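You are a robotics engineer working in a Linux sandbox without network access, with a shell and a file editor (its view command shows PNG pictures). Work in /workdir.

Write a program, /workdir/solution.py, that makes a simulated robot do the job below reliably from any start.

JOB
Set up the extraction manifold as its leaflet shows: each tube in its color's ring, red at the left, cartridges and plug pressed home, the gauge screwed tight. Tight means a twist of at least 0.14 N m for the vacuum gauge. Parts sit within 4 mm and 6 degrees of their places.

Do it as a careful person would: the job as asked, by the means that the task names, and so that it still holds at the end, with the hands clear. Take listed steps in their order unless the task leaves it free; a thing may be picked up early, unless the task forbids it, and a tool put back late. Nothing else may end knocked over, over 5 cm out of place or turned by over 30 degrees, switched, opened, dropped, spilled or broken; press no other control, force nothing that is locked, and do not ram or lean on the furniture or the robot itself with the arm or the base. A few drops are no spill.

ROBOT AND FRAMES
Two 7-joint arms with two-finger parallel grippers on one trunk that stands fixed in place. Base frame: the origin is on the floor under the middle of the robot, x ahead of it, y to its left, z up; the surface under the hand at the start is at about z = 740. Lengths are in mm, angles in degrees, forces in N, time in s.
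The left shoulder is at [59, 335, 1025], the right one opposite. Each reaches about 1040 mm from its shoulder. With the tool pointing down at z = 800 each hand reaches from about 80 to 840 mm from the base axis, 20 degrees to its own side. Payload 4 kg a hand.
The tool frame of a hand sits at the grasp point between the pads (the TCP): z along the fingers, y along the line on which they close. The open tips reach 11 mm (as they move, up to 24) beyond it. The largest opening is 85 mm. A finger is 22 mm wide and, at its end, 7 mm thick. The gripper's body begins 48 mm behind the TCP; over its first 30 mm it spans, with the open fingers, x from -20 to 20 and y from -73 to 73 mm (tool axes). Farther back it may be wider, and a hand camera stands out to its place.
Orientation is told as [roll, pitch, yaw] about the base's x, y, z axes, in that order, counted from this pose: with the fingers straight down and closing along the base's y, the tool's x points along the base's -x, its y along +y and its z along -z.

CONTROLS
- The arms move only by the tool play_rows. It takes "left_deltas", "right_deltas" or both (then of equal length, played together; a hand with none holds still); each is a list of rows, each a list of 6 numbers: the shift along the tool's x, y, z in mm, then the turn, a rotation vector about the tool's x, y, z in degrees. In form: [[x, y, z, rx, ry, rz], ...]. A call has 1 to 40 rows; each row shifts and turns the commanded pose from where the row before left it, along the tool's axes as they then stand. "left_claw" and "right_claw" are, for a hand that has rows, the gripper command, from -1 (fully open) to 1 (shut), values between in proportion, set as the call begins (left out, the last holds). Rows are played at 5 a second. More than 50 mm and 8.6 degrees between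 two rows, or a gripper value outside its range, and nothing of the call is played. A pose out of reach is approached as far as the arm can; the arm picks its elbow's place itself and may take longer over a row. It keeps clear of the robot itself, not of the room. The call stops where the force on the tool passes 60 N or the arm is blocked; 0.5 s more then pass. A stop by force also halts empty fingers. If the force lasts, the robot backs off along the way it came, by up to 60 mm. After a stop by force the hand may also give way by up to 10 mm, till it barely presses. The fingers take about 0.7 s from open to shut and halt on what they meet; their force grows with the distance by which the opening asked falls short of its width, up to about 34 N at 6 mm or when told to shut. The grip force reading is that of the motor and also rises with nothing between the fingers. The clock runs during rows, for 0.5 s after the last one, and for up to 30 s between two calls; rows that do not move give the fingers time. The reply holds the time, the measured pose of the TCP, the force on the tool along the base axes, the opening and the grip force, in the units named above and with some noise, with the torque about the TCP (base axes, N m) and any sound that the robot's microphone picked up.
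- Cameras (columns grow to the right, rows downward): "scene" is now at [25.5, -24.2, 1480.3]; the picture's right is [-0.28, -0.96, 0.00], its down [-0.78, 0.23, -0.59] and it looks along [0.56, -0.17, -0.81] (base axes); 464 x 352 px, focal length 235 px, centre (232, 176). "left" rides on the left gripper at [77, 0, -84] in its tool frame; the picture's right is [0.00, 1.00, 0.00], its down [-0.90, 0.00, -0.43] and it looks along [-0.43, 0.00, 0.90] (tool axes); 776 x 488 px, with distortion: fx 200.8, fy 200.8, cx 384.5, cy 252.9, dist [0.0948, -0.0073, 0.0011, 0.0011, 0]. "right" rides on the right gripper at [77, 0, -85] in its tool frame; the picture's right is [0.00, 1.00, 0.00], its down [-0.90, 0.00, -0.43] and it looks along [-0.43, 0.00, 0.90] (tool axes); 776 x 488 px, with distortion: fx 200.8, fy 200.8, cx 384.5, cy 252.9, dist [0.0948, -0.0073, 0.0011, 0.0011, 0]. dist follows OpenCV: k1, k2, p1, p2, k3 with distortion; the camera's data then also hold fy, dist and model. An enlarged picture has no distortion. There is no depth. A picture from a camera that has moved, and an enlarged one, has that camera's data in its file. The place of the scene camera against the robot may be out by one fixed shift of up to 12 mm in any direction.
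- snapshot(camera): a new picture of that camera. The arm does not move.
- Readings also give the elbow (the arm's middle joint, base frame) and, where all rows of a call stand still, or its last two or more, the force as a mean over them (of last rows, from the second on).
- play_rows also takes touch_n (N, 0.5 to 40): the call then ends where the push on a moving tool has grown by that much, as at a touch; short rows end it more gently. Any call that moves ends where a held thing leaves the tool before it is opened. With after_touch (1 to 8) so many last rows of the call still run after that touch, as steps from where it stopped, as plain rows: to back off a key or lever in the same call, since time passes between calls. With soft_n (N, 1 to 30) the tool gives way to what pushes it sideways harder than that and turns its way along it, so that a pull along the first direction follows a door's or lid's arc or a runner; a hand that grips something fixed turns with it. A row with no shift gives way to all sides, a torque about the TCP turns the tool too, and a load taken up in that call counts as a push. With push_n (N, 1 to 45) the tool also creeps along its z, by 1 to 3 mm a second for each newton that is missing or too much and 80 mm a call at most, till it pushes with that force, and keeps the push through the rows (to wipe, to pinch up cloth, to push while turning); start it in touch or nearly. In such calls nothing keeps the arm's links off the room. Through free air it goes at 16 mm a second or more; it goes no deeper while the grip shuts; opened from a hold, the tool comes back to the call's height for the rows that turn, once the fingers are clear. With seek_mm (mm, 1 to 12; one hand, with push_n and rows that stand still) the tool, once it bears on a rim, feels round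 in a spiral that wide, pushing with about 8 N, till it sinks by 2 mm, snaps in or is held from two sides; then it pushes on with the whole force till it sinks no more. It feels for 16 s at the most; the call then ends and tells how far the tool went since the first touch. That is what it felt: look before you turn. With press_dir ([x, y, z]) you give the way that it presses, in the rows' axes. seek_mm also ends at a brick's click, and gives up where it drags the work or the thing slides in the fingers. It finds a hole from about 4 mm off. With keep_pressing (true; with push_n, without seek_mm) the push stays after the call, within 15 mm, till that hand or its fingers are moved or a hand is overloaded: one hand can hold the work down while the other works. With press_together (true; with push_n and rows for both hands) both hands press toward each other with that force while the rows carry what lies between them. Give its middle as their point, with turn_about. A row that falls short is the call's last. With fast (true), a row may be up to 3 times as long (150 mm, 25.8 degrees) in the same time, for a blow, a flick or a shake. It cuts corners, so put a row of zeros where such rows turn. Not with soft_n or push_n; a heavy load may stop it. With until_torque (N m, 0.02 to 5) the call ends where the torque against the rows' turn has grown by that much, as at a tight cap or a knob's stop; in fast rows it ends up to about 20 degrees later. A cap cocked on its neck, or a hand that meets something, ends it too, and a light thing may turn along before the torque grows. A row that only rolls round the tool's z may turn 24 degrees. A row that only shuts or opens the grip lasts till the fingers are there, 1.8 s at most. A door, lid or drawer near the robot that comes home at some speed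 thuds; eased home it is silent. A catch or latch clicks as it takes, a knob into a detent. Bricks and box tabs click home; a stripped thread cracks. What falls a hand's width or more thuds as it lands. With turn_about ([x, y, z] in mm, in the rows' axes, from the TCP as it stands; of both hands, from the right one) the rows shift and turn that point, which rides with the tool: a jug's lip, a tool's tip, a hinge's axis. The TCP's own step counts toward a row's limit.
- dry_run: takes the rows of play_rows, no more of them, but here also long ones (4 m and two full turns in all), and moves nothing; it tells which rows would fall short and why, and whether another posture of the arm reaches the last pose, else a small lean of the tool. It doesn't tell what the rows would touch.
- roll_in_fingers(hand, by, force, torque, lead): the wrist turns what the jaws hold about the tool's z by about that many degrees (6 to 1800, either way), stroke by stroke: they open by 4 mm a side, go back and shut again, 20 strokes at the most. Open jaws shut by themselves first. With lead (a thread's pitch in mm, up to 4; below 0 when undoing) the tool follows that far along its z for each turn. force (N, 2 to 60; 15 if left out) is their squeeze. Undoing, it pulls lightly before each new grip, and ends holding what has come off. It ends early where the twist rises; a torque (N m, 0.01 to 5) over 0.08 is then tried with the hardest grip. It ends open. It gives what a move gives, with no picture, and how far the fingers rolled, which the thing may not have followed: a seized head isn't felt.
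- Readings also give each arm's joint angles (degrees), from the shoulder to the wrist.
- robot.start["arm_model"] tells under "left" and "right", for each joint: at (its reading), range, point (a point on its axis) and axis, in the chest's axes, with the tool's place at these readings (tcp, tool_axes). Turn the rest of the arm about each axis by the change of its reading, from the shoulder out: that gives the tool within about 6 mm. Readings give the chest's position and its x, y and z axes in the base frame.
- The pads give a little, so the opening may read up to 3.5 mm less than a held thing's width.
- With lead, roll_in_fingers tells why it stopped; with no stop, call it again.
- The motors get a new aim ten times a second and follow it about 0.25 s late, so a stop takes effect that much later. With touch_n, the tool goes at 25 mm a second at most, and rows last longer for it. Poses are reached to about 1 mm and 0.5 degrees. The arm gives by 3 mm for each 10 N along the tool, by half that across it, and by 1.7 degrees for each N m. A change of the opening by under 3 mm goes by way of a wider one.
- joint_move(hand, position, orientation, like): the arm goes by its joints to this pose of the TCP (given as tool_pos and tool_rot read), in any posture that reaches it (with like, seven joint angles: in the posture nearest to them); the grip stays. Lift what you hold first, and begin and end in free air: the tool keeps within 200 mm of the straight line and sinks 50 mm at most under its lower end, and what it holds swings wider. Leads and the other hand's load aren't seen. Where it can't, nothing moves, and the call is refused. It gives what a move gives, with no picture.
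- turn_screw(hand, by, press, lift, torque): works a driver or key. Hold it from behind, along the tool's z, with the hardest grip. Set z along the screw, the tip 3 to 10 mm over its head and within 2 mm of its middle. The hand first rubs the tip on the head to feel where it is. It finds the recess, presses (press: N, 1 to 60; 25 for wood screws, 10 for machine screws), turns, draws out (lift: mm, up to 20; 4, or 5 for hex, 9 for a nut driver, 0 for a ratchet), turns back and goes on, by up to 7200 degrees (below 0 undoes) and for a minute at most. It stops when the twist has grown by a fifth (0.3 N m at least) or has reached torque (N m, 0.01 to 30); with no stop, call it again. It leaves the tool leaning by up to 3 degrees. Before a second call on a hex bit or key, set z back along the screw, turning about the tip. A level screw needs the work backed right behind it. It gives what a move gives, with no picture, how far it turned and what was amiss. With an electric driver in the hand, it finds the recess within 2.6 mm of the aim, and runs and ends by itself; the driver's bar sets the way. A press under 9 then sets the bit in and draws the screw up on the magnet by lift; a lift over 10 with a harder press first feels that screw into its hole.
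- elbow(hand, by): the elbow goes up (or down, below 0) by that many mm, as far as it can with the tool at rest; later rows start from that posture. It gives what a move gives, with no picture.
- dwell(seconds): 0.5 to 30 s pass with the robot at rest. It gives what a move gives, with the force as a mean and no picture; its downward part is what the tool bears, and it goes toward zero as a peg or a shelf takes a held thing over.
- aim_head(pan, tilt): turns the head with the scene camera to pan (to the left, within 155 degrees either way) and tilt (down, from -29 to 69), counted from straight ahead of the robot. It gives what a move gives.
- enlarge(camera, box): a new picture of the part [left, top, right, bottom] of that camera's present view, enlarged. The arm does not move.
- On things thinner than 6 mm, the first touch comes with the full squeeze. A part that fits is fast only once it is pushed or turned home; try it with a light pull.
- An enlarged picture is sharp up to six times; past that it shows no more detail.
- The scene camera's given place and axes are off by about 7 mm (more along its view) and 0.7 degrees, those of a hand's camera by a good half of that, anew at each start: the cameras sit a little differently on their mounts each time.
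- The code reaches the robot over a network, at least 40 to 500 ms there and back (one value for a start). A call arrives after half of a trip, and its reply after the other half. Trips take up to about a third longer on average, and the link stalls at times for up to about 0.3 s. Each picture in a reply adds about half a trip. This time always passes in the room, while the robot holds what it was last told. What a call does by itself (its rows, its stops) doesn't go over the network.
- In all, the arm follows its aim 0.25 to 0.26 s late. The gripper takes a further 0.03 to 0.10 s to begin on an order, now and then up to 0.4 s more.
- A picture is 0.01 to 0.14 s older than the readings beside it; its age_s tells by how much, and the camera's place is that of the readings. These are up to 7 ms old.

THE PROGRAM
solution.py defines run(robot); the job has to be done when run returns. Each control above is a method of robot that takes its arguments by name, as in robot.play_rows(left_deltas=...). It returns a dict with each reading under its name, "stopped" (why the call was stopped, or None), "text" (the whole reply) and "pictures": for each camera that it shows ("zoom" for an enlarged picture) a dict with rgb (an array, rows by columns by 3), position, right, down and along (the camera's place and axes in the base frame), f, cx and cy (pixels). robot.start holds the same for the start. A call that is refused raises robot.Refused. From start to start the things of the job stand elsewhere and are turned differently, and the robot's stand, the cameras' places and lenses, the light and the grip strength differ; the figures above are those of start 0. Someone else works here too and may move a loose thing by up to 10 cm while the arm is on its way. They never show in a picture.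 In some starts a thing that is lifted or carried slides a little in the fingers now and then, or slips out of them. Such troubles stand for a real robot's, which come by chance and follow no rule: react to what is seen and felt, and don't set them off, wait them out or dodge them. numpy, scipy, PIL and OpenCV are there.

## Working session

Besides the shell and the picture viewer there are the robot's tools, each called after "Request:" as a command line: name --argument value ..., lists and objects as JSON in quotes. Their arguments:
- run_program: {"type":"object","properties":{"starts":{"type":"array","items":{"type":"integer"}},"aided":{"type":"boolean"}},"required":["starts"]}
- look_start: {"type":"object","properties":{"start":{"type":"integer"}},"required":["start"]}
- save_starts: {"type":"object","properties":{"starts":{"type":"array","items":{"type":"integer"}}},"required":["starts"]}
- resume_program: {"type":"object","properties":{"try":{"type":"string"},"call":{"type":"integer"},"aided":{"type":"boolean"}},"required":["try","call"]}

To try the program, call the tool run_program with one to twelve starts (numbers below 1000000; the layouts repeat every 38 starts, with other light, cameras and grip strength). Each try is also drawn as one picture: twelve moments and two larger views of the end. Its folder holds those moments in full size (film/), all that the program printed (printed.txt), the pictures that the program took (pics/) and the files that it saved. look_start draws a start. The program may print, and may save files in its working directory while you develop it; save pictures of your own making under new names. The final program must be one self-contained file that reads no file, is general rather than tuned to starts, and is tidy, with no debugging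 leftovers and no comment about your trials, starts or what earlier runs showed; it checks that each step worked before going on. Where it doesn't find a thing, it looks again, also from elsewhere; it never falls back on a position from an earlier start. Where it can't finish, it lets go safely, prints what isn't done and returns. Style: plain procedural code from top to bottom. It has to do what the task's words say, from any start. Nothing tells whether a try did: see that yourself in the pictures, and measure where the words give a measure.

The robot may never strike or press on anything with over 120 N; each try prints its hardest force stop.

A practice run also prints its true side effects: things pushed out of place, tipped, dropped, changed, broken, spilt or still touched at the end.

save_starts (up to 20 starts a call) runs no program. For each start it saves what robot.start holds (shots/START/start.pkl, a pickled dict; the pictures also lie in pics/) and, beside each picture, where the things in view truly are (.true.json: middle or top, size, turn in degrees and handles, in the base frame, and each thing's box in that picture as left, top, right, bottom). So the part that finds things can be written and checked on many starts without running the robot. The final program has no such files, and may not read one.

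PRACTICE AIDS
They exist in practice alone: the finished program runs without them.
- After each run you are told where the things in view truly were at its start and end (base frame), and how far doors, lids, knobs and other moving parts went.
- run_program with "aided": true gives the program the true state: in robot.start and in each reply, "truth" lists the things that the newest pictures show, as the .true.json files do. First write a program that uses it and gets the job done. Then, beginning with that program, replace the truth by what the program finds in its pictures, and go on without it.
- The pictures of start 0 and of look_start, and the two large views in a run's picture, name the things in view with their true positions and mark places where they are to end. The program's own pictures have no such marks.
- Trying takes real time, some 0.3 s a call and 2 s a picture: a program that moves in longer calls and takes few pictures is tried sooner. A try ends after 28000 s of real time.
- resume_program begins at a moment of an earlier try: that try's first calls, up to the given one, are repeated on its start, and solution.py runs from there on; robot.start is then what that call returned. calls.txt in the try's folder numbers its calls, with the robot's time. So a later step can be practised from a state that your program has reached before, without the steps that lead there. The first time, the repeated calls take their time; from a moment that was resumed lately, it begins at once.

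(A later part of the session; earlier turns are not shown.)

```bash
cd /workdir; cat src/30_vision.py
```

```text
# ---------------------------------------------------------------- seeing

FLAT = np.array([50, 50, 0.05, 0.02, 0.02, 20])     # the freedom of a thing that stays at its height and tilt
LOOSE = np.array([50, 50, 50, 30, 30, 30])


def shade_maps(rgb):
    """One map for each shade, white-balanced on the greys, scaled so that a clear edge is a step of about 1."""
    image = cv2.GaussianBlur(rgb.astype(np.float32), (0, 0), 0.8) + 10
    for spread in (0.3, 0.12):
        tints = (image / image.mean(2, keepdims=True))[::4, ::4]
        greys = tints[np.ptp(tints, axis=2) < spread]
        if len(greys) > 100:
            image /= np.median(greys, axis=0)
    light = image.mean(2)
    chroma = (image - light[..., None]) / (light[..., None] + 25)
    maps = []
    for rgb in HUES.values():
        hue = unit(np.array(rgb) - np.mean(rgb))
        maps.append(np.maximum(chroma @ hue - 1.5 * np.abs(chroma @ np.cross(hue, unit(np.ones(3)))), 0) / 0.15)
    glass = cv2.GaussianBlur(chroma[..., 1] - chroma[..., 0], (0, 0), 1.0) / 0.04
    light = np.log(light) / 0.2
    busy = cv2.GaussianBlur(np.tanh(20 * np.hypot(*np.gradient(light))), (0, 0), 0.8)
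    return np.array([*maps, light, -light, glass, busy], np.float32)


def new_view(hand, picture):
    camera = shift(*picture["position"])
    camera[:3, :3] = Rotation.from_matrix(np.array([picture[k] for k in ("right", "down", "along")]).T).as_matrix()
    return {"hand": hand, "camera": camera, "f": picture["f"], "centre": np.array([picture["cx"], picture["cy"]]) - 0.5,
            "maps": shade_maps(picture["rgb"]), "hidden": np.zeros(picture["rgb"].shape[:2], np.uint8), "spots": {}}


def camera_of(view):
    return view["camera"] @ state["mount"][view["hand"]]


def project(view, points):
    """Pixels of points, their depth, and whether they are in the picture."""
    local = (points - spot(camera_of(view))) @ camera_of(view)[:3, :3]
    depth = np.maximum(local[..., 2], 1)
    pixels = local[..., :2] / depth[..., None] * view["f"] + view["centre"]
    inside = (depth > 30) & (pixels > 3).all(-1) & (pixels < np.array(view["maps"].shape[:0:-1]) - 4).all(-1)
    return pixels, depth, inside


def covered(view, bodies):
    """The view without what lies behind these convex bodies, each given by its points."""
    hidden = view["hidden"].copy()
    for points in bodies:
        cv2.fillConvexPoly(hidden, cv2.convexHull(project(view, points)[0].clip(-5000, 5000).astype(np.int32)), 1)
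    return view | {"hidden": cv2.dilate(hidden, np.ones((7, 7), np.uint8))}


def trace(outline, pose, view):
    """An outline as a view would show it: points, pixels, pixel normals, pixels per mm, and two masks."""
    x, y, z, radius, angle, spun, upright = outline.T[:7]
    eye = spot(inverse(pose) @ camera_of(view))[..., None, :]
    angle = angle + spun * np.arctan2(eye[..., 1] - y, eye[..., 0] - x)
    radial = np.stack([np.cos(angle), np.sin(angle), 0 * angle], -1)
    local = outline[:, :3] + radius[:, None] * radial
    out, face, back = (outline[:, k, None] * radial + outline[:, k + 1, None] * UP for k in (7, 9, 11))
    sight = unit(eye - local)
    across = np.cross(np.where(upright[:, None] > 0, UP, np.cross(UP, radial)), sight)
    facing = (dot(face, sight) > outline[:, 13]) & (dot(back, sight) <= 0) & (norm(across) > 0.3)
    across = across * np.sign(dot(across, out))[..., None] @ np.swapaxes(pose[..., :3, :3], -1, -2)
    points = carry(pose, local)
    pixels, depth, inside = project(view, points)
    column, row = np.moveaxis((pixels * inside[..., None]).astype(int), -1, 0)
    shown = facing & inside & (view["hidden"][row, column] == 0)
    return points, pixels, unit(across @ camera_of(view)[:3, :2]), view["f"] / depth, facing, shown


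def rough_match(outline, poses, view, reach=2.5):
    """For each pose, the share of the outline that lies within `reach` of a fitting edge, and the share in view."""
    _, pixels, normals, scale, facing, shown = trace(outline, poses, view)
    ends = np.rint(pixels + np.multiply.outer([-reach, reach], normals * scale[..., None])).astype(int)
    height, width = view["maps"].shape[1:]
    rows, columns = ends[..., 1].clip(0, height - 1), ends[..., 0].clip(0, width - 1)
    inner, outer = view["maps"][outline[:, 14].astype(int), rows, columns]
    count = np.maximum(facing.sum(-1), 1)
    return (np.clip(inner - outer, -0.5, 1) * shown).sum(-1) / count, shown.sum(-1) / count


def find_edges(outline, pose, view, reach):
    """The edges of the picture that lie within `reach` mm of an outline."""
    points, pixels, normals, scale, facing, shown = trace(outline, pose, view)
    pixels, normals, shade = pixels[shown], normals[shown], outline[shown, 14]
    span = np.maximum(reach * scale[shown], 2.5)
    offsets = span[:, None] * np.linspace(-1, 1, 21)

    def level(gap):
        at = pixels[:, None] + (offsets + gap)[..., None] * normals[:, None]
        return map_coordinates(view["maps"], [shade[:, None] + 0 * offsets, at[..., 1], at[..., 0]],
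                               order=1, mode="nearest")

    gap = np.clip(0.5 * scale[shown], 1.2, 2.5)[:, None]
    fall = level(-gap) - level(gap)
    crests = fall[:, 1:-1] * (fall[:, 1:-1] >= np.maximum(fall[:, :-2], fall[:, 2:]))
    best = (np.sqrt(np.maximum(crests, 0)) * np.exp(-0.7 * np.linspace(-0.9, 0.9, 19) ** 2)).argmax(1) + 1
    before, peak, after = (fall[np.arange(len(best)), best + k] for k in (-1, 0, 1))
    fine = np.clip(0.5 * (before - after) / np.minimum(before - 2 * peak + after, -1e-6), -1, 1)
    offset = (best + fine - 10) / 10 * span
    weight = np.clip(peak / 0.6, 0, 1) * (peak >= np.maximum(before, after))
    return {"local": carry(inverse(pose), points[shown]), "pixels": pixels + offset[:, None] * normals,
            "normals": normals, "weight": weight, "share": shown.sum() / max(facing.sum(), 1),
            "hits": weight * np.exp(-(offset / np.maximum(scale[shown], 1.0) / 1.2) ** 2)}


def match(kind, pose, views):
    """How well the views bear out this pose (about 1 for a clear sight), and in how many views' worth the thing is."""
    edges = [find_edges(KINDS[kind]["outline"], pose, view, 2.0) for view in views]
    hits = sum(e["share"] * e["hits"].mean() for e in edges if e["share"])
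    seen = sum(e["share"] for e in edges)
    return hits / max(seen, 0.3) / KINDS[kind]["clear"], seen


def edge_equations(edges, pose, pivot, view, reach):
    """Weighted pixel errors of the edges, and how they change as the thing moves about `pivot` or the camera moves."""
    camera = camera_of(view)
    points = carry(pose, edges["local"])
    pixels, depth, _ = project(view, points)
    error = dot(edges["pixels"] - pixels, edges["normals"])
    slant = -dot(edges["normals"], pixels - view["centre"]) / view["f"]
    pull = np.c_[edges["normals"], slant] * (view["f"] / depth)[:, None] @ camera[:3, :3].T
    noise = np.maximum(0.25 * view["f"] / depth, 0.5)
    weight = edges["weight"] / noise / np.sqrt(1 + (error / (0.8 * reach * noise)) ** 2) ** 1.5
    by_thing, by_camera = (np.c_[pull @ axes[:3, :3], np.radians(np.cross(points - spot(axes), pull)) @ axes[:3, :3]]
                           for axes in (pivot, camera))
    return error * weight, by_thing * weight[:, None], -by_camera * weight[:, None]


def fit(kind, pose, views, freedom, reaches=(4, 2.5, 1.5, 1), pivot=None):
    """Moves a pose onto the views' edges. `freedom` is the doubt in mm and degrees along and about a pivot's axes."""
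    pivot = shift(*middle(kind, pose)) if pivot is None else pivot
    rest, step = inverse(pivot) @ pose, np.zeros(6)
    stiffness = np.diag(1 / np.square(freedom))
    for reach in reaches:
        found = [(find_edges(KINDS[kind]["outline"], pose, view, reach), view) for view in views]
        for _ in range(3):
            parts = [edge_equations(e, pose, pivot @ shift(*step[:3]), view, reach) for e, view in found]
            errors, slopes = (np.concatenate([part[k] for part in parts]) for k in (0, 1))
            step += np.linalg.solve(slopes.T @ slopes + stiffness, slopes.T @ errors - stiffness @ step)
            pose = pivot @ nudge(step) @ rest
    return pose


def end_for_end(kind, pose, views):
    """The pose of a round part, or, if it lies and the views prefer that, the one turned about its mark."""
    if not 45 < tilt_of(pose) < 135:
        return pose
    mark = shift(z=KINDS[kind]["marks"][0][2])
    turned = fit(kind, pose @ mark @ turn("y", 180) @ inverse(mark), views, np.array([2, 2, 2, 5, 5, 5]))
    return turned if match(kind, turned, views)[0] > match(kind, pose, views)[0] + 0.03 else pose


def spot_map(view, shade, size):
    """How much each pixel looks like the middle of a patch of this shade and size."""
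    if (shade, size) not in view["spots"]:
        sigma = size * view["f"] / (spot(view["camera"])[2] - TABLE - 20)
        image = cv2.resize(view["maps"][SHADES.index(shade)], None, fx=0.5, fy=0.5, interpolation=cv2.INTER_AREA)
        view["spots"][shade, size] = (cv2.GaussianBlur(image, (0, 0), sigma / 2)
                                      - cv2.GaussianBlur(image, (0, 0), sigma * 1.2))
    return view["spots"][shade, size]


def spot_rays(view, shade, size, most):
    """The rays to the strongest patches on the bench, each scaled to fall by 1."""
    image = spot_map(view, shade, size)
    rows, columns = np.nonzero((image >= cv2.dilate(image, np.ones((7, 7)))) & (image > 0.05))
    pixels = np.c_[columns, rows][np.argsort(-image[rows, columns])] * 2 + 0.5
    rays = np.c_[(pixels - view["centre"]) / view["f"], np.ones(len(pixels))] @ camera_of(view)[:3, :3].T
    rays = rays[rays[:, 2] < -0.2]
    rays = rays / -rays[:, 2:]
    eye = spot(camera_of(view))
    return rays[on_bench(eye + rays * (eye[2] - TABLE - 40))][:most]


def on_bench(points):
    ahead = carry(inverse(things["leaflet"]), points)
    before_leaflet = (ahead[..., 2] > 2) | (ahead[..., 1] > 210)
    return (points[..., 0] > 220) & (np.abs(points[..., 1] + 80) < 620) & before_leaflet


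def distinct(poses, scores, most, apart):
    """Numbers of the best poses, no two of which put the origin and the tips of their axes within `apart`."""
    tips = carry(poses, np.vstack([np.zeros(3), 50 * np.eye(3)]))
    picked, scores = [], scores.copy()
    while len(picked) < most and len(scores) and scores.max() > 0:
        picked.append(scores.argmax())
        scores[norm(tips - tips[picked[-1]]).max(1) < apart] = 0
    return picked


def search_flat(kind, view, freedom):
    """The best pose in one view for a thing that stands on the table, and how well it matches."""
    outline, eye = KINDS[kind]["outline"], spot(camera_of(view))
    poses = []
    for shade, size, anchor in KINDS[kind]["marks"]:
        points = eye + spot_rays(view, shade, size, 7) * (eye[2] - TABLE - anchor[2])
        poses.append(shift(*points.T)[:, None] @ turn("z", np.arange(0, 360, 3)) @ shift(*-np.array(anchor)))
    poses = np.concatenate(poses).reshape(-1, 4, 4)
    poses = poses[np.argsort(-rough_match(outline[::5], poses, view, 3.5)[0])[:300]]
    fits = [fit(kind, pose, [view], freedom, (6, 4, 2.5, 1.5))
            for pose in poses[distinct(poses, rough_match(outline, poses, view, 3.0)[0], 4, 8)]]
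    scores = [np.prod(match(kind, pose, [view])) for pose in fits]
    return (fits[np.argmax(scores)], max(scores)) if fits else (None, 0)


def search_large(kind, views, freedom=FLAT):
    """The pose on the table that most views agree on, and those views, each with the pose that it shows."""
    found = [(*search_flat(kind, view, freedom), view) for view in views]
    found = [item for item in found if item[1] > 0.3]
    if not found:
        return None, []
    support = [own + sum(score for other, score, _ in found if norm(spot(other) - spot(pose)) < 25)
               for pose, own, _ in found]
    best, agreeing = found[np.argmax(support)][0], []
    for pose, _, view in found:
        pose = pose @ turn("z", 180 * (kind == "lid" and pose[:3, 0] @ best[:3, 0] < 0))
        if norm(spot(pose) - spot(best)) < 25 and pose[:3, 0] @ best[:3, 0] > 0.99:
            agreeing.append((view, pose))
    return shift(*spot(best)[:2], TABLE) @ turn("z", yaw_of(best)), agreeing


def resting_guesses(kind, view):
    """The likeliest poses on the table for each patch that may belong to a round part: (score, pose, ray)."""
    tilt, heading = np.concatenate([grid([tilt], np.arange(0, 360, step)) for tilt, step in (
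        (0, 360), (14, 60), (32, 24), (52, 15), (70, 12), (88, 8), (105, 15), (180, 360))], 1)
    attitudes = turn("z", heading) @ turn("y", tilt)
    axes, eye, about = attitudes[:, :3, 2], spot(camera_of(view)), [(0, 0, 0), *spot(SPINS[::3], 1)]
    guesses = []
    for shade, size, height, radius, most in KINDS[kind]["marks"]:
        for ray in spot_rays(view, shade, size, most):
            marks = axes * height + radius * unit(axes * (axes @ ray)[:, None] - ray)
            falls = eye[2] - TABLE + lowest_point(kind, attitudes) - marks[:, 2]
            poses = shift(*(eye + falls[:, None] * ray - marks).T) @ attitudes
            scores = rough_match(KINDS[kind]["outline"][::2], poses, view, size / 2.5 + 1)[0]
            poses = (shift(*np.transpose(about) * size / 3)[:, None] @ poses[np.argsort(-scores)[:16]]).reshape(-1, 4, 4)
            scores = rough_match(KINDS[kind]["outline"][::2], poses, view, 2.5)[0]
            guesses += [(scores[k], poses[k], ray) for k in distinct(poses, scores, 3, 30)]
    return sorted(guesses, key=lambda guess: -guess[0])[:40]


def search_round(kind, views):
    """Poses of a round part in any attitude that the views agree on, the best first."""
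    guesses = [guess for view in views for guess in resting_guesses(kind, view)]
    if not guesses:
        return []
    lifts = np.arange(0, 50, 3.5)
    poses = np.array([shift(*np.outer(-ray, lifts)) @ pose for _, pose, ray in guesses])
    hits, seen = np.sum([rough_match(KINDS[kind]["outline"], poses, view, 3.0) for view in views], axis=0)
    poses, scores = poses.reshape(-1, 4, 4), (hits / (seen + 0.7) - lifts / 1000).ravel()
    fits = []
    for pose in poses[distinct(poses, scores, 24, 14)]:
        near = [view for view in views if project(view, middle(kind, pose))[2]]
        pose = end_for_end(kind, fit(kind, pose, near, LOOSE, (4, 2.5, 1.5)), near) if near else pose
        score, seen = match(kind, pose, near)
        if lowest_point(kind, pose) > TABLE - 3 and seen > 1.2 and on_bench(middle(kind, pose)):
            fits.append((score * seen / (seen + 0.3) - 0.1 * (tilt_of(pose) > 120) + 0.1 * in_socket(pose), pose))
    log("search", kind, [(round(float(score), 2), middle(kind, pose).round().tolist()) for score, pose in sorted(fits, key=lambda item: -item[0])[:6]])  # dev
    fits = [(score - 0.3 * sum(norm(spot(pose) - spot(other)) < 10 for other in state["missed"]), pose)
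            for score, pose in fits if score > 0.55]
    return [pose for _, pose in sorted(fits, key=lambda item: -item[0])]


def long_edges(view, heights):
    """The long straight edges in a view, taken to lie at each of these heights: poses with x along them."""
    grey = np.clip(20 * view["maps"][SHADES.index("light")] - 320, 0, 255).astype(np.uint8)
    lines = cv2.createLineSegmentDetector().detect(grey)[0]
    pixels = np.reshape([] if lines is None else lines, (-1, 2))
    rays = np.c_[(pixels - view["centre"]) / view["f"], np.ones(len(pixels))] @ camera_of(view)[:3, :3].T
    eye = spot(camera_of(view))
    ends = eye + np.multiply.outer(heights - eye[2], rays / np.minimum(rays[:, 2:], -0.1)).reshape(len(heights), -1, 2, 3)
    middles, ways = ends.mean(2), ends[:, :, 1] - ends[:, :, 0]
    poses = shift(*np.moveaxis(middles, -1, 0)) @ turn("z", np.degrees(np.arctan2(ways[..., 1], ways[..., 0])))
    return poses[:, (norm(ways[0]) > 90) & (norm(ways[0]) < 230) & on_bench(middles[0])]


def search_fallen(kind, views):
    """The pose of a rack or lid that has rolled over about its length, with its y axis upwards; or None."""
    outline, poses = KINDS[kind]["outline"], []
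    lying = turn("x", KINDS[kind]["rolls"]) @ shift(0, *-np.array(KINDS[kind]["rim"]))
    flip, slide, aside = grid((0, 180), range(-48, 49, 6), (-2, 2))
    for view in views:
        rims = long_edges(view, TABLE - 1.5 - lowest_point(kind, lying))
        guesses = (rims[:, :, None] @ turn("z", flip) @ shift(slide, aside) @ lying[:, None, None]).reshape(-1, 4, 4)
        poses.append(guesses[distinct(guesses, rough_match(outline[::3], guesses, view)[0], 24, 8)])
    poses = np.concatenate(poses)
    hits, seen = np.sum([rough_match(outline, poses, view, 3.0) for view in views], axis=0)
    fits = [(0.6, None)]
    for pose in poses[distinct(poses, hits / (seen + 0.7), 16, 12)]:
        pose = fit(kind, pose, views, LOOSE, (6, 4, 2.5, 1.5))
        score, seen = match(kind, pose, views)
        if abs(lowest_point(kind, pose) - TABLE + 1.5) < 6:
            fits.append((score * seen / (seen + 0.7), pose))
    log("search", kind, [(round(float(s), 2), spot(p).round().tolist(), round(tilt_of(p))) for s, p in sorted(fits[1:], key=lambda x: -x[0])[:4]])  # dev
    return max(fits, key=lambda item: item[0])[1]


def in_socket(pose):
    foot = carry(inverse(things.get("holder", np.eye(4))), [spot(pose)])[0]
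    return tilt_of(pose) < 10 and norm(foot - np.c_[WIDE_SOCKETS, np.full(8, 5)]).min() < 5


def search_leaflet(views):
    """The leaflet leans back behind the work: first its foot, then its sides."""
    x, yaw = grid(np.arange(650, 950, 2.5), np.arange(-10, 10.1, 0.7))
    poses = shift(x, -150, TABLE + 4.5) @ turn("z", yaw) @ turn("y", -60)
    scores = sum(rough_match(frame("light", 0, 0, 260, 0, "first", 12), poses, view)[0] for view in views)
    if scores.max() > 1:
        poses = poses[scores.argmax()] @ shift(y=np.arange(-250, 300, 2))
        scores = sum(rough_match(frame("light", 0, 200, 210, 0, "long", 10), poses, view)[0] for view in views)
        things["leaflet"] = poses[scores.argmax() if scores.max() > 0.7 else -1]


def calibrate(views):
    """Finds the large things in every view, fits their places and the cameras' mounts together, and says if it could."""
    poses, sightings = {}, []
    for kind in LARGE:
        best, agreeing = search_large(kind, views, FLAT + [0, 0, 8, 0.5, 0.5, 0])
        for view, pose in agreeing:
            poses[kind] = best
            sightings.append((kind, view, find_edges(KINDS[kind]["outline"], pose, view, 1.5)))
    names = [*HANDS, *poses]
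    stiffness = np.diag(1 / np.r_[np.tile([6, 6, 6, 0.6, 0.6, 0.6], 2), np.tile(FLAT, len(poses))] ** 2)
    for reach in (30, 10, 3, 1.5, 1.5, 1, 1):
        if reach < 3:
            sightings = [(kind, view, find_edges(KINDS[kind]["outline"], poses[kind], view, reach))
                         for kind, view, _ in sightings]
        normal, gain = stiffness.copy(), np.zeros(len(stiffness))
        gain[:12] = -stiffness[:12, :12] @ np.concatenate([step_between(np.eye(4), state["mount"][h]) for h in HANDS])
        for kind, view, edges in sightings:
            errors, by_thing, by_camera = edge_equations(edges, poses[kind], poses[kind], view, reach)
            slopes = np.zeros((len(errors), len(names), 6))
            slopes[:, names.index(kind)], slopes[:, names.index(view["hand"])] = by_thing, by_camera
            slopes = slopes.reshape(len(errors), len(gain))
            normal += slopes.T @ slopes
            gain += slopes.T @ errors
        for name, step in zip(names, np.linalg.solve(normal, gain).reshape(-1, 6)):
            if name in HANDS:
                state["mount"][name] = state["mount"][name] @ nudge(step)
            else:
                poses[name] = poses[name] @ shift(*step[:2]) @ turn("z", step[5])
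    things.update(poses)
    return len(poses) > 1


def relocate(name, pose):
    """Notes a thing's new pose; what has been put into it goes along."""
    things[name] = pose
    if is_placed(name):
        note_seated(name, pose)
    for other, seat in state["placed"].items():
        if KINDS[kind_of(other)]["base"] == name:
            relocate(other, pose @ seat)


def settled(kind, pose):
    """A round part's pose with its y axis level; one that stands on a flat end stands straight."""
    axis = pose[:3, 2]
    if kind != "cartridge" and abs(axis[2]) > np.cos(np.radians(6)):
        axis = UP * np.sign(axis[2])
    return along(middle(kind, pose), axis) @ shift(*-middle(kind, np.eye(4)))


def note_seated(name, pose):
    """Notes that a thing sits in its seat at this pose; the lid shuts the rack and the tubes in."""
    things[name] = pose
    state["placed"][name] = inverse(things[KINDS[kind_of(name)]["base"]]) @ pose
    if name == "lid":
        state["fixed"].update(("rack", *ROUND[:4]))


def unplace(name):
    """Notes that a thing, and so all that was put into it, is no longer in its seat."""
    if is_placed(name):
        del state["placed"][name]
        state["fixed"].discard(name)
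        for other in [other for other in state["placed"] if KINDS[kind_of(other)]["base"] == name]:
            unplace(other)


def without_riders(name, pose, views):
    """The views without what the things in their seats would hide of a large thing at this pose."""
    riders = [other for other in state["placed"] if other not in (name, "rack") and not under_lid(other)]
    change = pose @ inverse(things.get(name, pose))
    bodies = [carry(change @ things[other], hull) for other in riders for hull in hulls(kind_of(other))]
    return [covered(view, bodies) for view in views] if name in LARGE else views


def find_again(name, views):
    """The pose of a thing near where it was, or of a large one anywhere on the table; None if no view shows it."""
    def fitted(guess, freedom):
        bare = without_riders(name, guess, views)
        pose = fit(kind_of(name), guess, bare, freedom)
        pose = end_for_end(kind_of(name), pose, views) if name in ROUND else pose
        return pose, *match(kind_of(name), pose, bare)

    freedoms = [LOOSE] if name in ROUND else [FLAT] if name in ("tank", "holder") else [FLAT, LOOSE]
    fits = [fitted(things[name], freedom) for freedom in freedoms if name in things]
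    if name in LARGE and all(score < 0.8 for _, score, _ in fits):
        elsewhere = search_large(kind_of(name), views)[0]
        fits += [] if elsewhere is None else [fitted(elsewhere, FLAT)]
    log("refresh", name, np.round([item[1:] for item in fits], 2).tolist())  # dev
    least = (0.45, 0.5) if name in LARGE or is_placed(name) else (0.65, 1.2)
    clear = [(score - 0.08 * (tilt_of(pose) > 0.2), pose) for pose, score, seen in fits
             if score > least[0] and seen > least[1]]
    if clear:
        return max(clear, key=lambda item: item[0])[1]
    unrefuted = any(seen < 0.4 or score > 0.65 for _, score, seen in fits[:1])
    return things[name] if state["held"] and name in things and unrefuted else None


def refresh(views):
    """Brings what can move, and whether it is in its seat, up to date. Returns the things that no view shows."""
    wanted = [name for name in LARGE + ROUND if name != state["held"]]
    for name in (name for name in wanted if name not in state["fixed"]):
        if name in state["fallen"]:
            state["fallen"].remove(name)
            things.pop(name, None)
        pose = find_again(name, views)
        if pose is None and name in ("rack", "lid"):
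            state["fallen"].add(name)
            pose = search_fallen(kind_of(name), views)
        if pose is not None: log("   ", spot(pose), "tilt %.1f" % tilt_of(pose), spot(pose) - spot(things.get(name, pose)), is_placed(name), seat_under(name, pose) is not None)  # dev
        if pose is None or seat_under(name, pose) is None:
            unplace(name)
        if pose is None:
            things.pop(name, None)
        elif name in LARGE or not is_placed(name):
            relocate(name, pose if name in LARGE else settled(kind_of(name), pose))
            note_if_seated(name)
    for kind, names in itertools.groupby([name for name in wanted if name in ROUND and name not in things], kind_of):
        names = list(names)
        for pose in search_round(kind, views):
            room = clearance(pose, np.r_[middle(kind, np.eye(4)), 0][None])
            if names and room > (1 if kind == "plug" else 3) and clearance(pose, spine(kind), LARGE) > -6:
                things[names[0]] = settled(kind, pose)
                note_if_seated(names.pop(0))
    return [name for name in wanted if name not in things]


def note_if_seated(name):
    seat = seat_under(name, things[name])
    if seat is not None and not is_placed(name):
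        note_seated(name, things[name] if name in LARGE else seat)


def track(name, views):
    """Fits a thing anew to close views and returns how far it has moved. One that is gone must be searched for."""
    kind, views = kind_of(name), without_riders(name, things[name], views)
    pose = fit(kind, things[name], views, np.array([4, 4, 0.1, 0.05, 0.05, 4]))
    score, seen = max(match(kind, pose, [view]) for view in views)
    moved = norm(middle(kind, pose) - middle(kind, things[name]))
    log("track", name, np.round([match(kind, pose, [view]) for view in views], 2).tolist(), middle(kind, pose) - middle(kind, things[name]), views[-1]["number"])  # dev
    for view in views: note_fit(view, name, pose)  # dev
    if score > 0.62:
        relocate(name, pose)
        return moved
    if name in state["doubted"] and (seen < 0.3 or score > 0.4):
        return 0
    state["doubted"].add(name)
    raise lost(f"the {name} is not where it was")


def lost(reason):
    state["stale"] = True
    return Setback(reason)


def track_held(views, tool):
    """Measures how the held thing sits in the fingers and returns how far its ends have slid; None if not seen."""
    kind = "held " + kind_of(state["held"])
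    outline, before, pads = KINDS[kind]["outline"], tool @ state["grip"], tool @ shift(z=15)
    x, z, pitch = grid(np.arange(-14, 15, 2), np.arange(-18, 22, 3), np.arange(-36, 37, 3))
    poses = pads @ shift(x, 0, z) @ turn("y", pitch) @ inverse(pads) @ before
    scores = sum(rough_match(outline[::2], poses, view, 1.5)[0] for view in views) - (abs(x) + abs(z)) / 400
    guesses = [np.argmax(scores - 9 * (abs(pitch - near) > 5)) for near in range(-36, 37, 9)]
    fits = [fit(kind, pose, views, np.array([2, 0.5, 2, 1, 3, 1]), (2.5, 1.5, 1, 1), pads)
            for pose in (before, *poses[guesses])]
    ends = np.vstack(hulls(kind))
    slides = np.array([norm(carry(pose, ends) - carry(before, ends)).max() for pose in fits])
    evidence = np.array([sum(weight * (find_edges(outline, pose, view, 2.0)["hits"] - 0.2).sum()
                             for view, weight in zip(views, (0.5, 1))) for pose in fits])
    oddness = np.array([norm(step_between(before, pose)) for pose in fits])
    best = np.argmax(evidence - np.minimum(oddness / 1.5, 6) - slides / 15)
    log("held", kind, np.round([match(kind, fits[best], [view]) for view in views], 2).tolist(), evidence.round().astype(int), best, step_between(pads, fits[best] @ inverse(before) @ pads), views[-1]["number"])  # dev
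    for view in views: note_fit(view, state["held"], fits[best])  # dev
    if max(match(kind, fits[best], [view])[0] for view in views) < 0.4:
        return None
    state["grip"] = inverse(tool) @ fits[best]
    return slides[best]
```

```bash
cd /workdir; cat src/40_arm.py src/50_plan.py
```

```text
# ---------------------------------------------------------------- the arms

JOINT_SIGNS = {"left": np.array([-1, 1, 1, 1, 1, 1, 1]), "right": np.array([1, 1, -1, 1, -1, 1, -1])}


def reading(hand, what):
    return np.array(state["reply"][f"{hand}_{what}"], float)


def tool_pose(hand):
    pose = shift(*reading(hand, "tool_pos"))
    pose[:3, :3] = Rotation.from_euler("xyz", reading(hand, "tool_rot"), degrees=True).as_matrix()
    return pose @ FINGERS_DOWN


def chain(hand, joints):
    """The tool's pose for joint readings."""
    arm = state["arm"][hand]
    q = np.moveaxis(np.asarray(joints, float) * JOINT_SIGNS[hand], -1, 0)
    elbow = shift(*arm["shoulder"]) @ turn("z", q[0]) @ turn("y", q[1]) @ turn("z", q[2]) @ shift(z=arm["upper"])
    wrist = elbow @ turn("y", q[3]) @ turn("z", q[4]) @ shift(z=arm["fore"])
    return wrist @ turn("y", q[5]) @ turn("z", q[6] + arm["roll"]) @ shift(z=arm["hand"])


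def learn_arms(start):
    state["arm"] = {}
    for hand in HANDS:
        model = start["arm_model"][hand]
        points = np.array(model["point"]) @ np.array(start["chest axes"]) + start["chest position"]
        arm = state["arm"][hand] = {
            "shoulder": points[1], "upper": norm(points[3] - points[1]), "fore": norm(points[5] - points[3]),
            "hand": norm(np.array(model["tcp"]) - model["point"][5]), "range": np.array(model["range"]), "roll": 0.0}
        arm["roll"] = yaw_of(inverse(chain(hand, reading(hand, "joint angles"))) @ tool_pose(hand))


def postures(hand, tools):
    """Joint readings for tool poses, for several places of the elbow, with a cost for each."""
    arm = state["arm"][hand]
    side = 1 if hand == "left" else -1
    swing = np.array([-30, -15, 0, 15, 30, 45, 60])
    reach = spot(tools, z=-arm["hand"]) - arm["shoulder"]
    span, ahead = norm(reach), unit(reach)
    a, b = arm["upper"], arm["fore"]
    foot = np.clip((a * a - b * b + span * span) / (2 * span), -a, a)
    top = unit(UP - ahead * ahead[:, 2:])
    out = (np.cos(np.radians(swing))[:, None] * top[:, None]
           + side * np.sin(np.radians(swing))[:, None] * np.cross(top, ahead)[:, None])
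    upper = ahead[:, None] * foot[:, None, None] + out * np.sqrt(a * a - foot * foot)[:, None, None]
    axes = along(np.zeros(3), unit(upper))
    fore = np.einsum("nkji,nkj->nki", axes[..., :3, :3], unit(reach[:, None] - upper))
    axes = axes @ along(np.zeros(3), fore)
    rest = np.swapaxes(axes, -1, -2)[..., :3, :3] @ (tools @ turn("z", -arm["roll"]))[:, None, :3, :3]
    q = np.degrees(np.stack([
        np.arctan2(upper[..., 1], upper[..., 0]), np.arccos(np.clip(upper[..., 2] / a, -1, 1)),
        np.arctan2(fore[..., 1], fore[..., 0]), np.arccos(np.clip(fore[..., 2], -1, 1)),
        np.arctan2(rest[..., 1, 2], rest[..., 0, 2]), np.arccos(np.clip(rest[..., 2, 2], -1, 1)),
        np.arctan2(rest[..., 2, 1], -rest[..., 2, 0])], -1)) * JOINT_SIGNS[hand]
    room = np.minimum(q - arm["range"][:, 0], arm["range"][:, 1] - q)
    room[..., 3] = np.minimum(q[..., 3] - 12, room[..., 3])
    room[..., 5] = np.minimum(q[..., 5] - 18, room[..., 5])
    room[..., [4, 6]] -= 6
    cost = (np.clip(1 - room / 25, 0, None) ** 2).sum(-1) * 3 + ((swing - 10) / 40) ** 2
    cost += (q[..., 0] / 90) ** 4 + (q[..., 2] / 110) ** 4
    elbow, wrist = (arm["shoulder"] + upper)[..., :2], (arm["shoulder"] + reach)[:, None, :2]
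    off_trunk = np.minimum(np.minimum(norm(elbow), norm(elbow + wrist) / 2) - 210, norm(wrist) - 260)
    cost += 2 * np.exp(-off_trunk.clip(0) / 30)
    return q, np.where((room.min(-1) > 6) & (upper[..., 2] > 60) & (off_trunk > 0), cost, np.inf)


def solve_arm(hand, stations):
    """The best posture for each run of tool poses (runs, stations, 4, 4): joints at each station, and cost."""
    runs, count = stations.shape[:2]
    q, cost = postures(hand, stations.reshape(-1, 4, 4))
    q, cost = q.reshape(runs, count, -1, 7), cost.reshape(runs, count, -1).max(1)
    if count > 1:
        cost[np.abs(np.diff(q, axis=1)).max((1, 3)) > 50] = np.inf
    best = cost.argmin(1)
    return q[np.arange(runs), :, best], cost[np.arange(runs), best]



# ---------------------------------------------------------------- choosing grips and paths

GAP = 4.0       # how much wider than a thing the fingers open at the least
BACK = 65.0     # how far behind a grip the hand stops to look
FINGER = np.array(      # balls: x, out from the pad's face, back from the tip, radius
    [(x, 3.5, back, 3.5) for x in (-7.5, 0, 7.5) for back in (3.5, 12, 22, 33)]
    + [(x, out, 0.8, 0.8) for x in (-10.2, 10.2) for out in (0.8, 6.2)]
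    + [(x, 8.5, back, 5) for x in (-2.5, 2.5) for back in (11, 22, 34)]
    + [(x, 6.5, back, 6.5) for x in (-13, 13) for back in (47, 59)] + [(0, 15, 50, 11), (0, 24, 66, 16)])
PALM = np.array(        # balls: x, y, z, radius
    [(0, y, -68, 22) for y in (-48, -24, 0, 24, 48)] + [(-36, y, -92, 30) for y in (-14, 14)]
    + [(88, 0, -95, 32), (52, 0, -108, 26), (0, 0, -112, 45), (0, 0, -160, 48), (0, 0, -215, 55), (0, 0, -300, 65)])


def finger_reach(width):
    return np.interp(width, [30, 40, 85], [24, 22.7, 11])


def hand_balls(width):
    """Balls (x, y, z, radius) that fill the hand at an opening, in the tool's frame."""
    width = np.asarray(width, float)[..., None]
    x, out, back, radius = FINGER.T
    fingers = [np.stack(np.broadcast_arrays(x, side * (width / 2 + out), finger_reach(width) - back, radius), -1)
               for side in (-1, 1)]
    return np.concatenate([*fingers, np.broadcast_to(PALM, width.shape[:-1] + PALM.shape)], -2)


def height_over_table(poses, balls):
    return (dot(poses[..., None, 2, :3], balls[..., :3]) - balls[..., 3]).min(-1) + poses[..., 2, 3] - TABLE


def round_grips(kind, low, high, radius, thorough):
    """Grips on one section of a round part; the longer the line that the pads bear on, the better."""
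    heights = np.arange(high - 1.25 + 8 * thorough, low - 8 * thorough, -4 if high - low > 20 else -2)
    height, depth, pitch = grid(heights, (-2, 0.5, 3, 5.5, 8, 12), np.arange(-140, 141, 10))
    tips = shift(z=height) @ turn("y", pitch) @ FINGERS_DOWN @ shift(z=depth)
    line = carry(inverse(tips), np.outer(np.arange(low + 0.25, high, 0.5), UP))
    bite = 0.5 * ((np.abs(line[..., 0]) < 9) & (line[..., 2] < -2) & (line[..., 2] > -35)).sum(-1)
    tools = tips @ shift(z=-finger_reach(2 * radius))
    solids = KINDS[kind]["solids"] + np.outer(KINDS[kind]["solids"][:, 6] > radius, [0, 0, -2, 2, 0, 0, 2])
    free = bite >= min(high - low, 4)
    balls = hand_balls(2 * radius + 1)
    for back in (0, 10):
        free &= (gap_to(solids, carry(tools @ shift(z=-back), balls[:, :3])) > balls[:, 3]).all(-1)
    unseen = np.exp(-((pitch - 36) / 20) ** 2) * KINDS[kind]["length"] / 60
    cost = 8 / (np.minimum(bite, 16) + 1) + 0.7 * (np.minimum(np.abs(pitch), 90) / 50) ** 2 + unseen
    cost = np.where(free, cost + 0.02 * (high - tips[:, 2, 3]), np.inf)
    if not thorough:
        least = np.tile(cost.reshape(len(heights), -1).min(0), len(heights))
        free &= (cost == least) & (np.abs(pitch) <= 60)
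    return tools[free], np.full(free.sum(), 2.0 * radius), pitch[free], cost[free]


@functools.cache
def grips(kind, thorough):
    """Ways to hold a thing: the tool's poses in its frame, the widths between the pads, the pitches and the costs.

    Thoroughness 0 gives the usual ones, 1 all, and 2 those off its middle, where a finger wedges it out of a corner.
    """
    if thorough == 2:
        tools, widths, pitches, costs = (np.concatenate([column] * 2) for column in grips(kind, 1))
        return tools @ shift(y=np.repeat([-2, 2], len(tools) // 2)), widths, pitches, costs + 3
    if kind == "rack":      # by one post, with the camera over the rings
        end, x, pitch = grid((0, 180), (77, 80, 83), np.arange(-24, 25, 8))
        tools = turn("z", end) @ shift(x, 0, 70) @ turn("y", pitch) @ FINGERS_DOWN @ shift(z=-12)
        return tools, np.full(len(x), 24.0), pitch, (pitch / 16) ** 2 + np.abs(x - 81) / 6
    if kind == "lid":       # by the middle of the port bar
        pitch = np.arange(-32, 33, 8)
        tools = shift(z=29.5 + 11 * np.abs(np.sin(np.radians(pitch)))) @ turn("y", pitch) @ FINGERS_DOWN @ shift(z=-24)
        return tools, np.full(len(pitch), 26.0), pitch, (pitch / 16) ** 2
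    if "fallen" in kind:    # by the upper edge of a plate
        (y, z, thickness), (side, x, pitch) = KINDS[kind]["plate"], grid((0, 180), (-19, 0, 19), range(-45, 46, 15))
        tools = shift(x, y - 15, z) @ turn("x", 90) @ turn("z", side) @ turn("y", pitch) @ shift(z=-24)
        return tools, np.full(len(x), thickness), pitch, (pitch / 30) ** 2 + np.abs(x) / 19
    sections = [round_grips(kind, *hold, thorough) for hold in KINDS[kind]["holds"]]
    if kind == "plug" and thorough:     # from end to end
        tools = shift(z=14.5) @ turn("x", 90) @ FINGERS_DOWN @ shift(x=np.array([-4, 0, 4]), z=-19)
        sections.append((tools, np.full(3, 29.0), np.full(3, 90), np.array([2.5, 2, 2.5])))
    return [np.concatenate(column) for column in zip(*sections)]


def crowding(name, tools, widths, rise):
    """The cost of closeness for a hand that comes along its fingers, shuts on a thing, and rises."""
    floor = height_over_table(tools, hand_balls(widths + 2 * GAP))
    gaps = np.where(floor > 0.8, 25.0, 0.0)
    for back, up, opening in ((0, 0, GAP), (0, 0, 0), (14, 0, GAP), (32, 0, GAP), (BACK, 0, GAP),
                              (0, rise / 5, 0), (0, rise / 2, 0)):
        left = gaps > 0.6
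        poses = shift(z=up) @ tools[left] @ shift(z=-back)
        gaps[left] = np.minimum(gaps[left], clearance(poses, hand_balls(widths[left] + opening), [name]))
    closeness = 4.5 * np.exp(-gaps.clip(0) / 3.5) + np.exp(-gaps.clip(0) / 12) + np.exp(-floor.clip(0) / 2)
    return np.where(gaps > 0.6, closeness, np.inf)


def roomy_opening(name, tool, width):
    """The opening at which the fingers keep clear of both a thing and its neighbours by the most."""
    gaps = np.arange(GAP, 3.1 * GAP)
    poses = np.repeat(tool @ shift(z=np.array([[0], [-14], [-32]])), len(gaps), 1)
    balls = hand_balls(width + gaps)
    room = np.minimum(clearance(poses, balls, [name]), height_over_table(poses, balls) + 3).min(0)
    return width + gaps[np.argmax(np.minimum(room, gaps / 2) + gaps / 10)]


def stances(name, poses, tools, widths, rise, hands=HANDS):
    """For each hand, pose of a thing and grip: the cost, and the joints behind the grip, at it and over it."""
    shape = (len(hands), len(poses), len(tools))
    tools, widths = (poses[:, None] @ tools).reshape(-1, 4, 4), np.tile(widths, len(poses))
    room = crowding(name, tools, widths, rise)
    fits = np.isfinite(room)
    costs, joints = np.full((len(hands), len(room)), np.inf), np.zeros((len(hands), len(room), 3, 7))
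    stations = np.stack([tools[fits] @ shift(z=-BACK), tools[fits], shift(z=rise) @ tools[fits]], 1)
    for k, hand in enumerate(hands if fits.any() else ()):
        joints[k, fits], costs[k, fits] = solve_arm(hand, stations)
    costs += room + state["chance"].random(costs.shape) * min(0.4 * state["attempt"], 1.5)
    return costs.reshape(shape), joints.reshape(*shape, 3, 7)


def plan_pick(name, places, rise, onward=0, good=(4, np.inf, np.inf)):
    """The best hand and grip that take a thing and can also bring it to one of these places (all spins given)."""
    plan = {"cost": np.inf}
    for thorough, enough in enumerate(good[:1] if name in LARGE else good):
        plan = min(plan, best_grip(name, places, rise, onward, thorough), key=cost_of)
        if plan["cost"] < enough:
            break
    return plan


def cost_of(plan):
    return plan["cost"]


def best_grip(name, places, rise, onward, thorough):
    tools, widths, pitches, grip_costs = grips(kind_of(name), thorough)
    poses = spun(kind_of(name), things[name])
    here, joints = stances(name, poses, tools, widths, 45)
    here += grip_costs + 0.7 * (np.array(HANDS) != state["hand"])[:, None, None]
    families = np.arange(len(tools)) if name in LARGE else 100 * pitches + widths
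    tried = [np.where(families == family, costs, np.inf) for costs in here.min(1) for family in np.unique(families)]
    tried = np.unique([costs.argmin() for costs in tried if np.isfinite(costs.min())])
    if not len(tried) or not len(places):
        return {"cost": np.inf}
    there, later = stances(name, places, tools[tried], widths[tried], rise)
    there += np.reshape(onward, (-1, 1))
    side, k = np.unravel_index((here[..., tried].min(1) + there.min(1)).argmin(), (2, len(tried)))
    turning = np.abs(joints[side, :, tried[k], None, 2] - later[side, :, k, 2]).max(-1)
    total = here[side, :, tried[k], None] + there[side, :, k] + 0.003 * turning
    spin = total.min(1).argmin()
    return {"cost": total.min(), "name": name, "hand": HANDS[side], "width": widths[tried[k]],
            "tool": poses[spin] @ tools[tried[k]], "joints": joints[side, spin, tried[k], 0]}


def plan_put(places, rise, onward=0):
    """The number of the best of these places for the held thing, and the joints over it."""
    hand = state["hand"]
    costs, joints = stances(state["held"], places, inverse(state["grip"])[None], [state["width"]], rise, [hand])
    joints = joints[0, :, 0, 2]
    costs = costs.ravel() + onward + 0.003 * np.abs(joints - reading(hand, "joint angles")).max(-1)
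    log("put cost %.1f" % costs.min(initial=np.inf))  # dev
    return (costs.argmin(), joints[costs.argmin()]) if np.isfinite(costs).any() else (None, None)


def free_patch(name):
    """A place on the table, within both hands' reach, that has room for a thing."""
    patches = shift(*grid(np.arange(400, 661, 20), np.arange(-340, 361, 20)), TABLE)
    size = 125 if name in LARGE else 70
    ring = carry(SPINS[::2], [(radius, 0, 20) for radius in (size / 3, size / 1.5, size)]).reshape(-1, 3)
    room = clearance(patches, np.c_[ring, np.full(len(ring), 15)], [name]).clip(-30, 10)
    whim = state["chance"].random(len(room)) * state["attempt"]
    return patches[np.argmax(room + whim - norm(spot(patches)[:, :2] - (500, 0)) / 40)]


def resting_places(name):
    """Where a thing can wait: a tube in a free socket, anything else on the table."""
    kind = kind_of(name)
    if "tube" in kind and "holder" in things:
        sockets = things["holder"] @ shift(*np.transpose(WIDE_SOCKETS), 5)
        return sockets[clearance(sockets, np.array([[0, 0, 50, 0]]), [name]) > 12]
    places = free_patch(name) @ SPINS[::3]
    if name in state["fallen"]:     # still held by its edge, it leans so little that it sinks upright
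        places = places @ turn("x", 24)
    elif name in ROUND:
        places = places @ turn("y", 87 if kind == "cartridge" else 90) @ shift(*-middle(kind, np.eye(4)))
    return shift(z=TABLE - lowest_point(kind, places)) @ places


def makeshift_places(name):
    """Poses as near the table as any grip can bring a round part, and how far it would sink from each."""
    kind, patch = kind_of(name), free_patch(name)
    heading, pitch = grid(range(0, 360, 30), range(-60, 61, 6))
    poses = turn("z", heading) @ turn("y", pitch) @ FINGERS_DOWN @ state["grip"]
    poses = shift(*(spot(patch) - middle(kind, poses)).T) @ poses
    fingers = height_over_table(poses @ inverse(state["grip"]), hand_balls(state["width"] + 2 * GAP))
    poses = shift(z=-np.minimum(lowest_point(kind, poses) - TABLE, fingers - 2)) @ poses
    return poses, spot(poses, z=KINDS[kind]["length"] / 2)[:, 2] - TABLE


def waiting_places(name):
    """Resting places with all their spins, and what it would cost to bring the thing from each to its seat."""
    kind, pose = kind_of(name), things[name]
    rests, onward = resting_places(name), []
    for things[name] in rests:
        onward.append(min(plan_pick(name, free_seats(name), KINDS[kind]["rise"], good=(np.inf, np.inf))["cost"], 30))
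    things[name] = pose
    places = spun(kind, rests)
    return places, np.repeat(onward, len(places) // len(rests))


def hand_and_load(hand):
    balls = hand_balls(reading(hand, "gripper_width"))
    if state["held"] and hand == state["hand"]:
        corners = np.vstack(hulls(kind_of(state["held"])))
        points = np.vstack([corners * scale for scale in ((1, 1, 1), (0.6, 1, 1), (0.2, 1, 1), (1, 1, 0.5))])
        balls = np.vstack([balls, np.c_[carry(state["grip"], points), np.ones(len(points))]])
    return balls


def nearest_posture(hand, poses, joints, extra=0):
    """Of some poses, the one with a good posture near these joints: (pose, joints), or None."""
    q, cost = postures(hand, poses)
    cost = cost + np.abs(q - joints).max(-1) / 15 + np.reshape(extra, (-1, 1))
    k, swing = np.unravel_index(cost.argmin(), cost.shape)
    return (poses[k], q[k, swing]) if np.isfinite(cost.min()) else None


def raised(hand, stop, balls, height, retreat):
    """A stop above this one, nearer the shoulder and more upright if it must be: a list of one, or of none."""
    pose, joints = stop
    rise = max(height - height_over_table(pose, balls), 0)
    inward = unit((state["arm"][hand]["shoulder"] - spot(pose)) * (1, 1, 0))
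    righting = unit(np.cross(pose[:3, 2], -UP)) * min(180 - tilt_of(pose), 50)
    options = grid((0, 0.3, 0.7), (0, 0.4, 1)).T
    poses = [nudge(np.r_[spot(pose) + (pull * rise + retreat) * inward + rise * UP, part * righting])
             @ shift(*-spot(pose)) @ pose for pull, part in options]
    stop = nearest_posture(hand, np.array(poses), joints, options @ (3, 5))
    return [stop] if stop and rise + retreat > 8 else []


def tightest(hand, stops, balls):
    """By how much a route misses the room that it should keep, and the stop to raise there and its number."""
    joints = np.concatenate([np.linspace(a[1], b[1], 24) for a, b in zip(stops, stops[1:])])
    path = chain(hand, joints)
    gaps = np.minimum(clearance(path, balls, most=40.0), height_over_table(path, balls) * 0.3)
    points = carry(path, balls[:, :3])[..., :2]
    wanted = [min(gaps[end], 25) - 4 + norm(points - points[end]).max(-1) / 3 for end in (0, -1)]
    lack = np.minimum(np.minimum(*wanted), 40) - gaps
    k = lack.argmax()
    return max(lack[k], 0), (path[k], joints[k]), k // 24 + 1


def plan_route(hand, goal):
    """Stops (pose, joints) that lead the hand up, over everything on the bench, and down to a goal; or None."""
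    balls, start = hand_and_load(hand), (tool_pose(hand), reading(hand, "joint angles"))
    if np.abs(goal[1] - start[1]).max() < 10 and tightest(hand, [start, goal], balls)[0] == 0:
        return [goal]
    routes = []
    for mending in (0, 1, 3):
        for height, retreat in ((150, 0), (200, 0), (255, 0), (255, 60), (320, 0), (320, 60), (320, 120), (380, 120)):
            ends = [raised(hand, stop, balls, height, retreat) for stop in (start, goal)]
            stops = [start, *ends[0], *ends[1], goal]
            lack, worst, k = tightest(hand, stops, balls)
            for _ in range(mending * (lack > 0)):
                stops[k:k] = raised(hand, worst, balls, height + 40, retreat) if lack else []
                lack, worst, k = tightest(hand, stops, balls)
            routes.append((lack, stops[1:]))
            if lack == 0:
                log("route", len(routes) - 1)  # dev
                return stops[1:]
    lack, stops = min(routes, key=lambda route: route[0])
    log("route LACK %.0f" % lack)  # dev
    return stops if lack < 12 else None


def plan_peek(hand, over, joints, target, span):
    """A pose near `over` from which the hand's camera sees a point past the held thing, and the joints for it."""
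    lens = state["lens"][hand][1]
    side, back = grid((1, -1, 0.5, -0.5, 0), (0, 45, 90))
    ahead = unit((over @ lens)[:3, 2] * (1, 1, 0))
    peeks = shift(*np.outer(-ahead, back)) @ over @ shift(y=side * span)
    room = np.min([clearance(shift(*(part * (spot(over) - spot(peeks))).T) @ peeks, hand_and_load(hand))
                   for part in (0, 0.35, 0.7)], 0)
    seen_at = carry(inverse(peeks @ lens), [target])[:, 0]
    dip = np.arctan2(seen_at[:, 1], seen_at[:, 2])
    out_of_sight = np.abs(dip - dip.clip(-0.5, 0.15))       # beyond the picture's top, or behind the hand
    costs = 4 * (1 - abs(side)) + back / 45 + 15 * out_of_sight + 30 * np.exp(-room / 6)
    return nearest_posture(hand, peeks, joints, costs) or (over, joints)


def plan_side_view(hand, points, tools):
    """A pose and joints from which a free hand sees two points from beside the other hand's fingers, or None.

    It keeps to its own side, and clear of the other hand at each of these tool poses.
    """
    heading, fall, span, roll, aside = grid(range(0, 360, 15), (20, 32, 44), (280, 400), range(0, 360, 45), (8, 28))
    eyes = shift(*np.mean(points, 0)) @ turn("z", heading) @ turn("y", 90 + fall) @ shift(z=-span)
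    poses = eyes @ turn("z", roll) @ turn("x", -aside) @ inverse(state["lens"][hand][1])
    mine, theirs = np.vstack([PALM, (0, 0, -10, 60)]), np.vstack([PALM, hand_and_load(state["hand"])[::4]])
    apart = np.min([norm(carry(inverse(tool) @ poses, mine[:, :3])[:, :, None] - theirs[:, :3])
                    - mine[:, 3:] - theirs[:, 3] for tool in tools], (0, 2, 3))
    own_side = (spot(poses, z=-310) - spot(tools[0], z=-310))[:, 1] * (1 if hand == "left" else -1)
    free = (apart > 70) & (own_side > 220) & (clearance(poses, mine, most=60.0) > 50)
    free &= height_over_table(poses, mine) > 160
    costs = 10 / np.maximum(np.abs(eyes[:, :3, 2] @ tools[0][:3, 1]), 0.1) + span / 60
    for point, weight in zip(points, (20, 6)):
        sights = along(np.array(point), unit(spot(eyes) - point))
        costs += weight * (clearance(sights, np.array([(0, 0, z, 0) for z in range(30, 200, 12)])) < 8)
    costs += state["chance"].random(len(costs)) * 2 * state["attempt"]
    return nearest_posture(hand, poses, reading(hand, "joint angles"), np.where(free, costs, np.inf))
```

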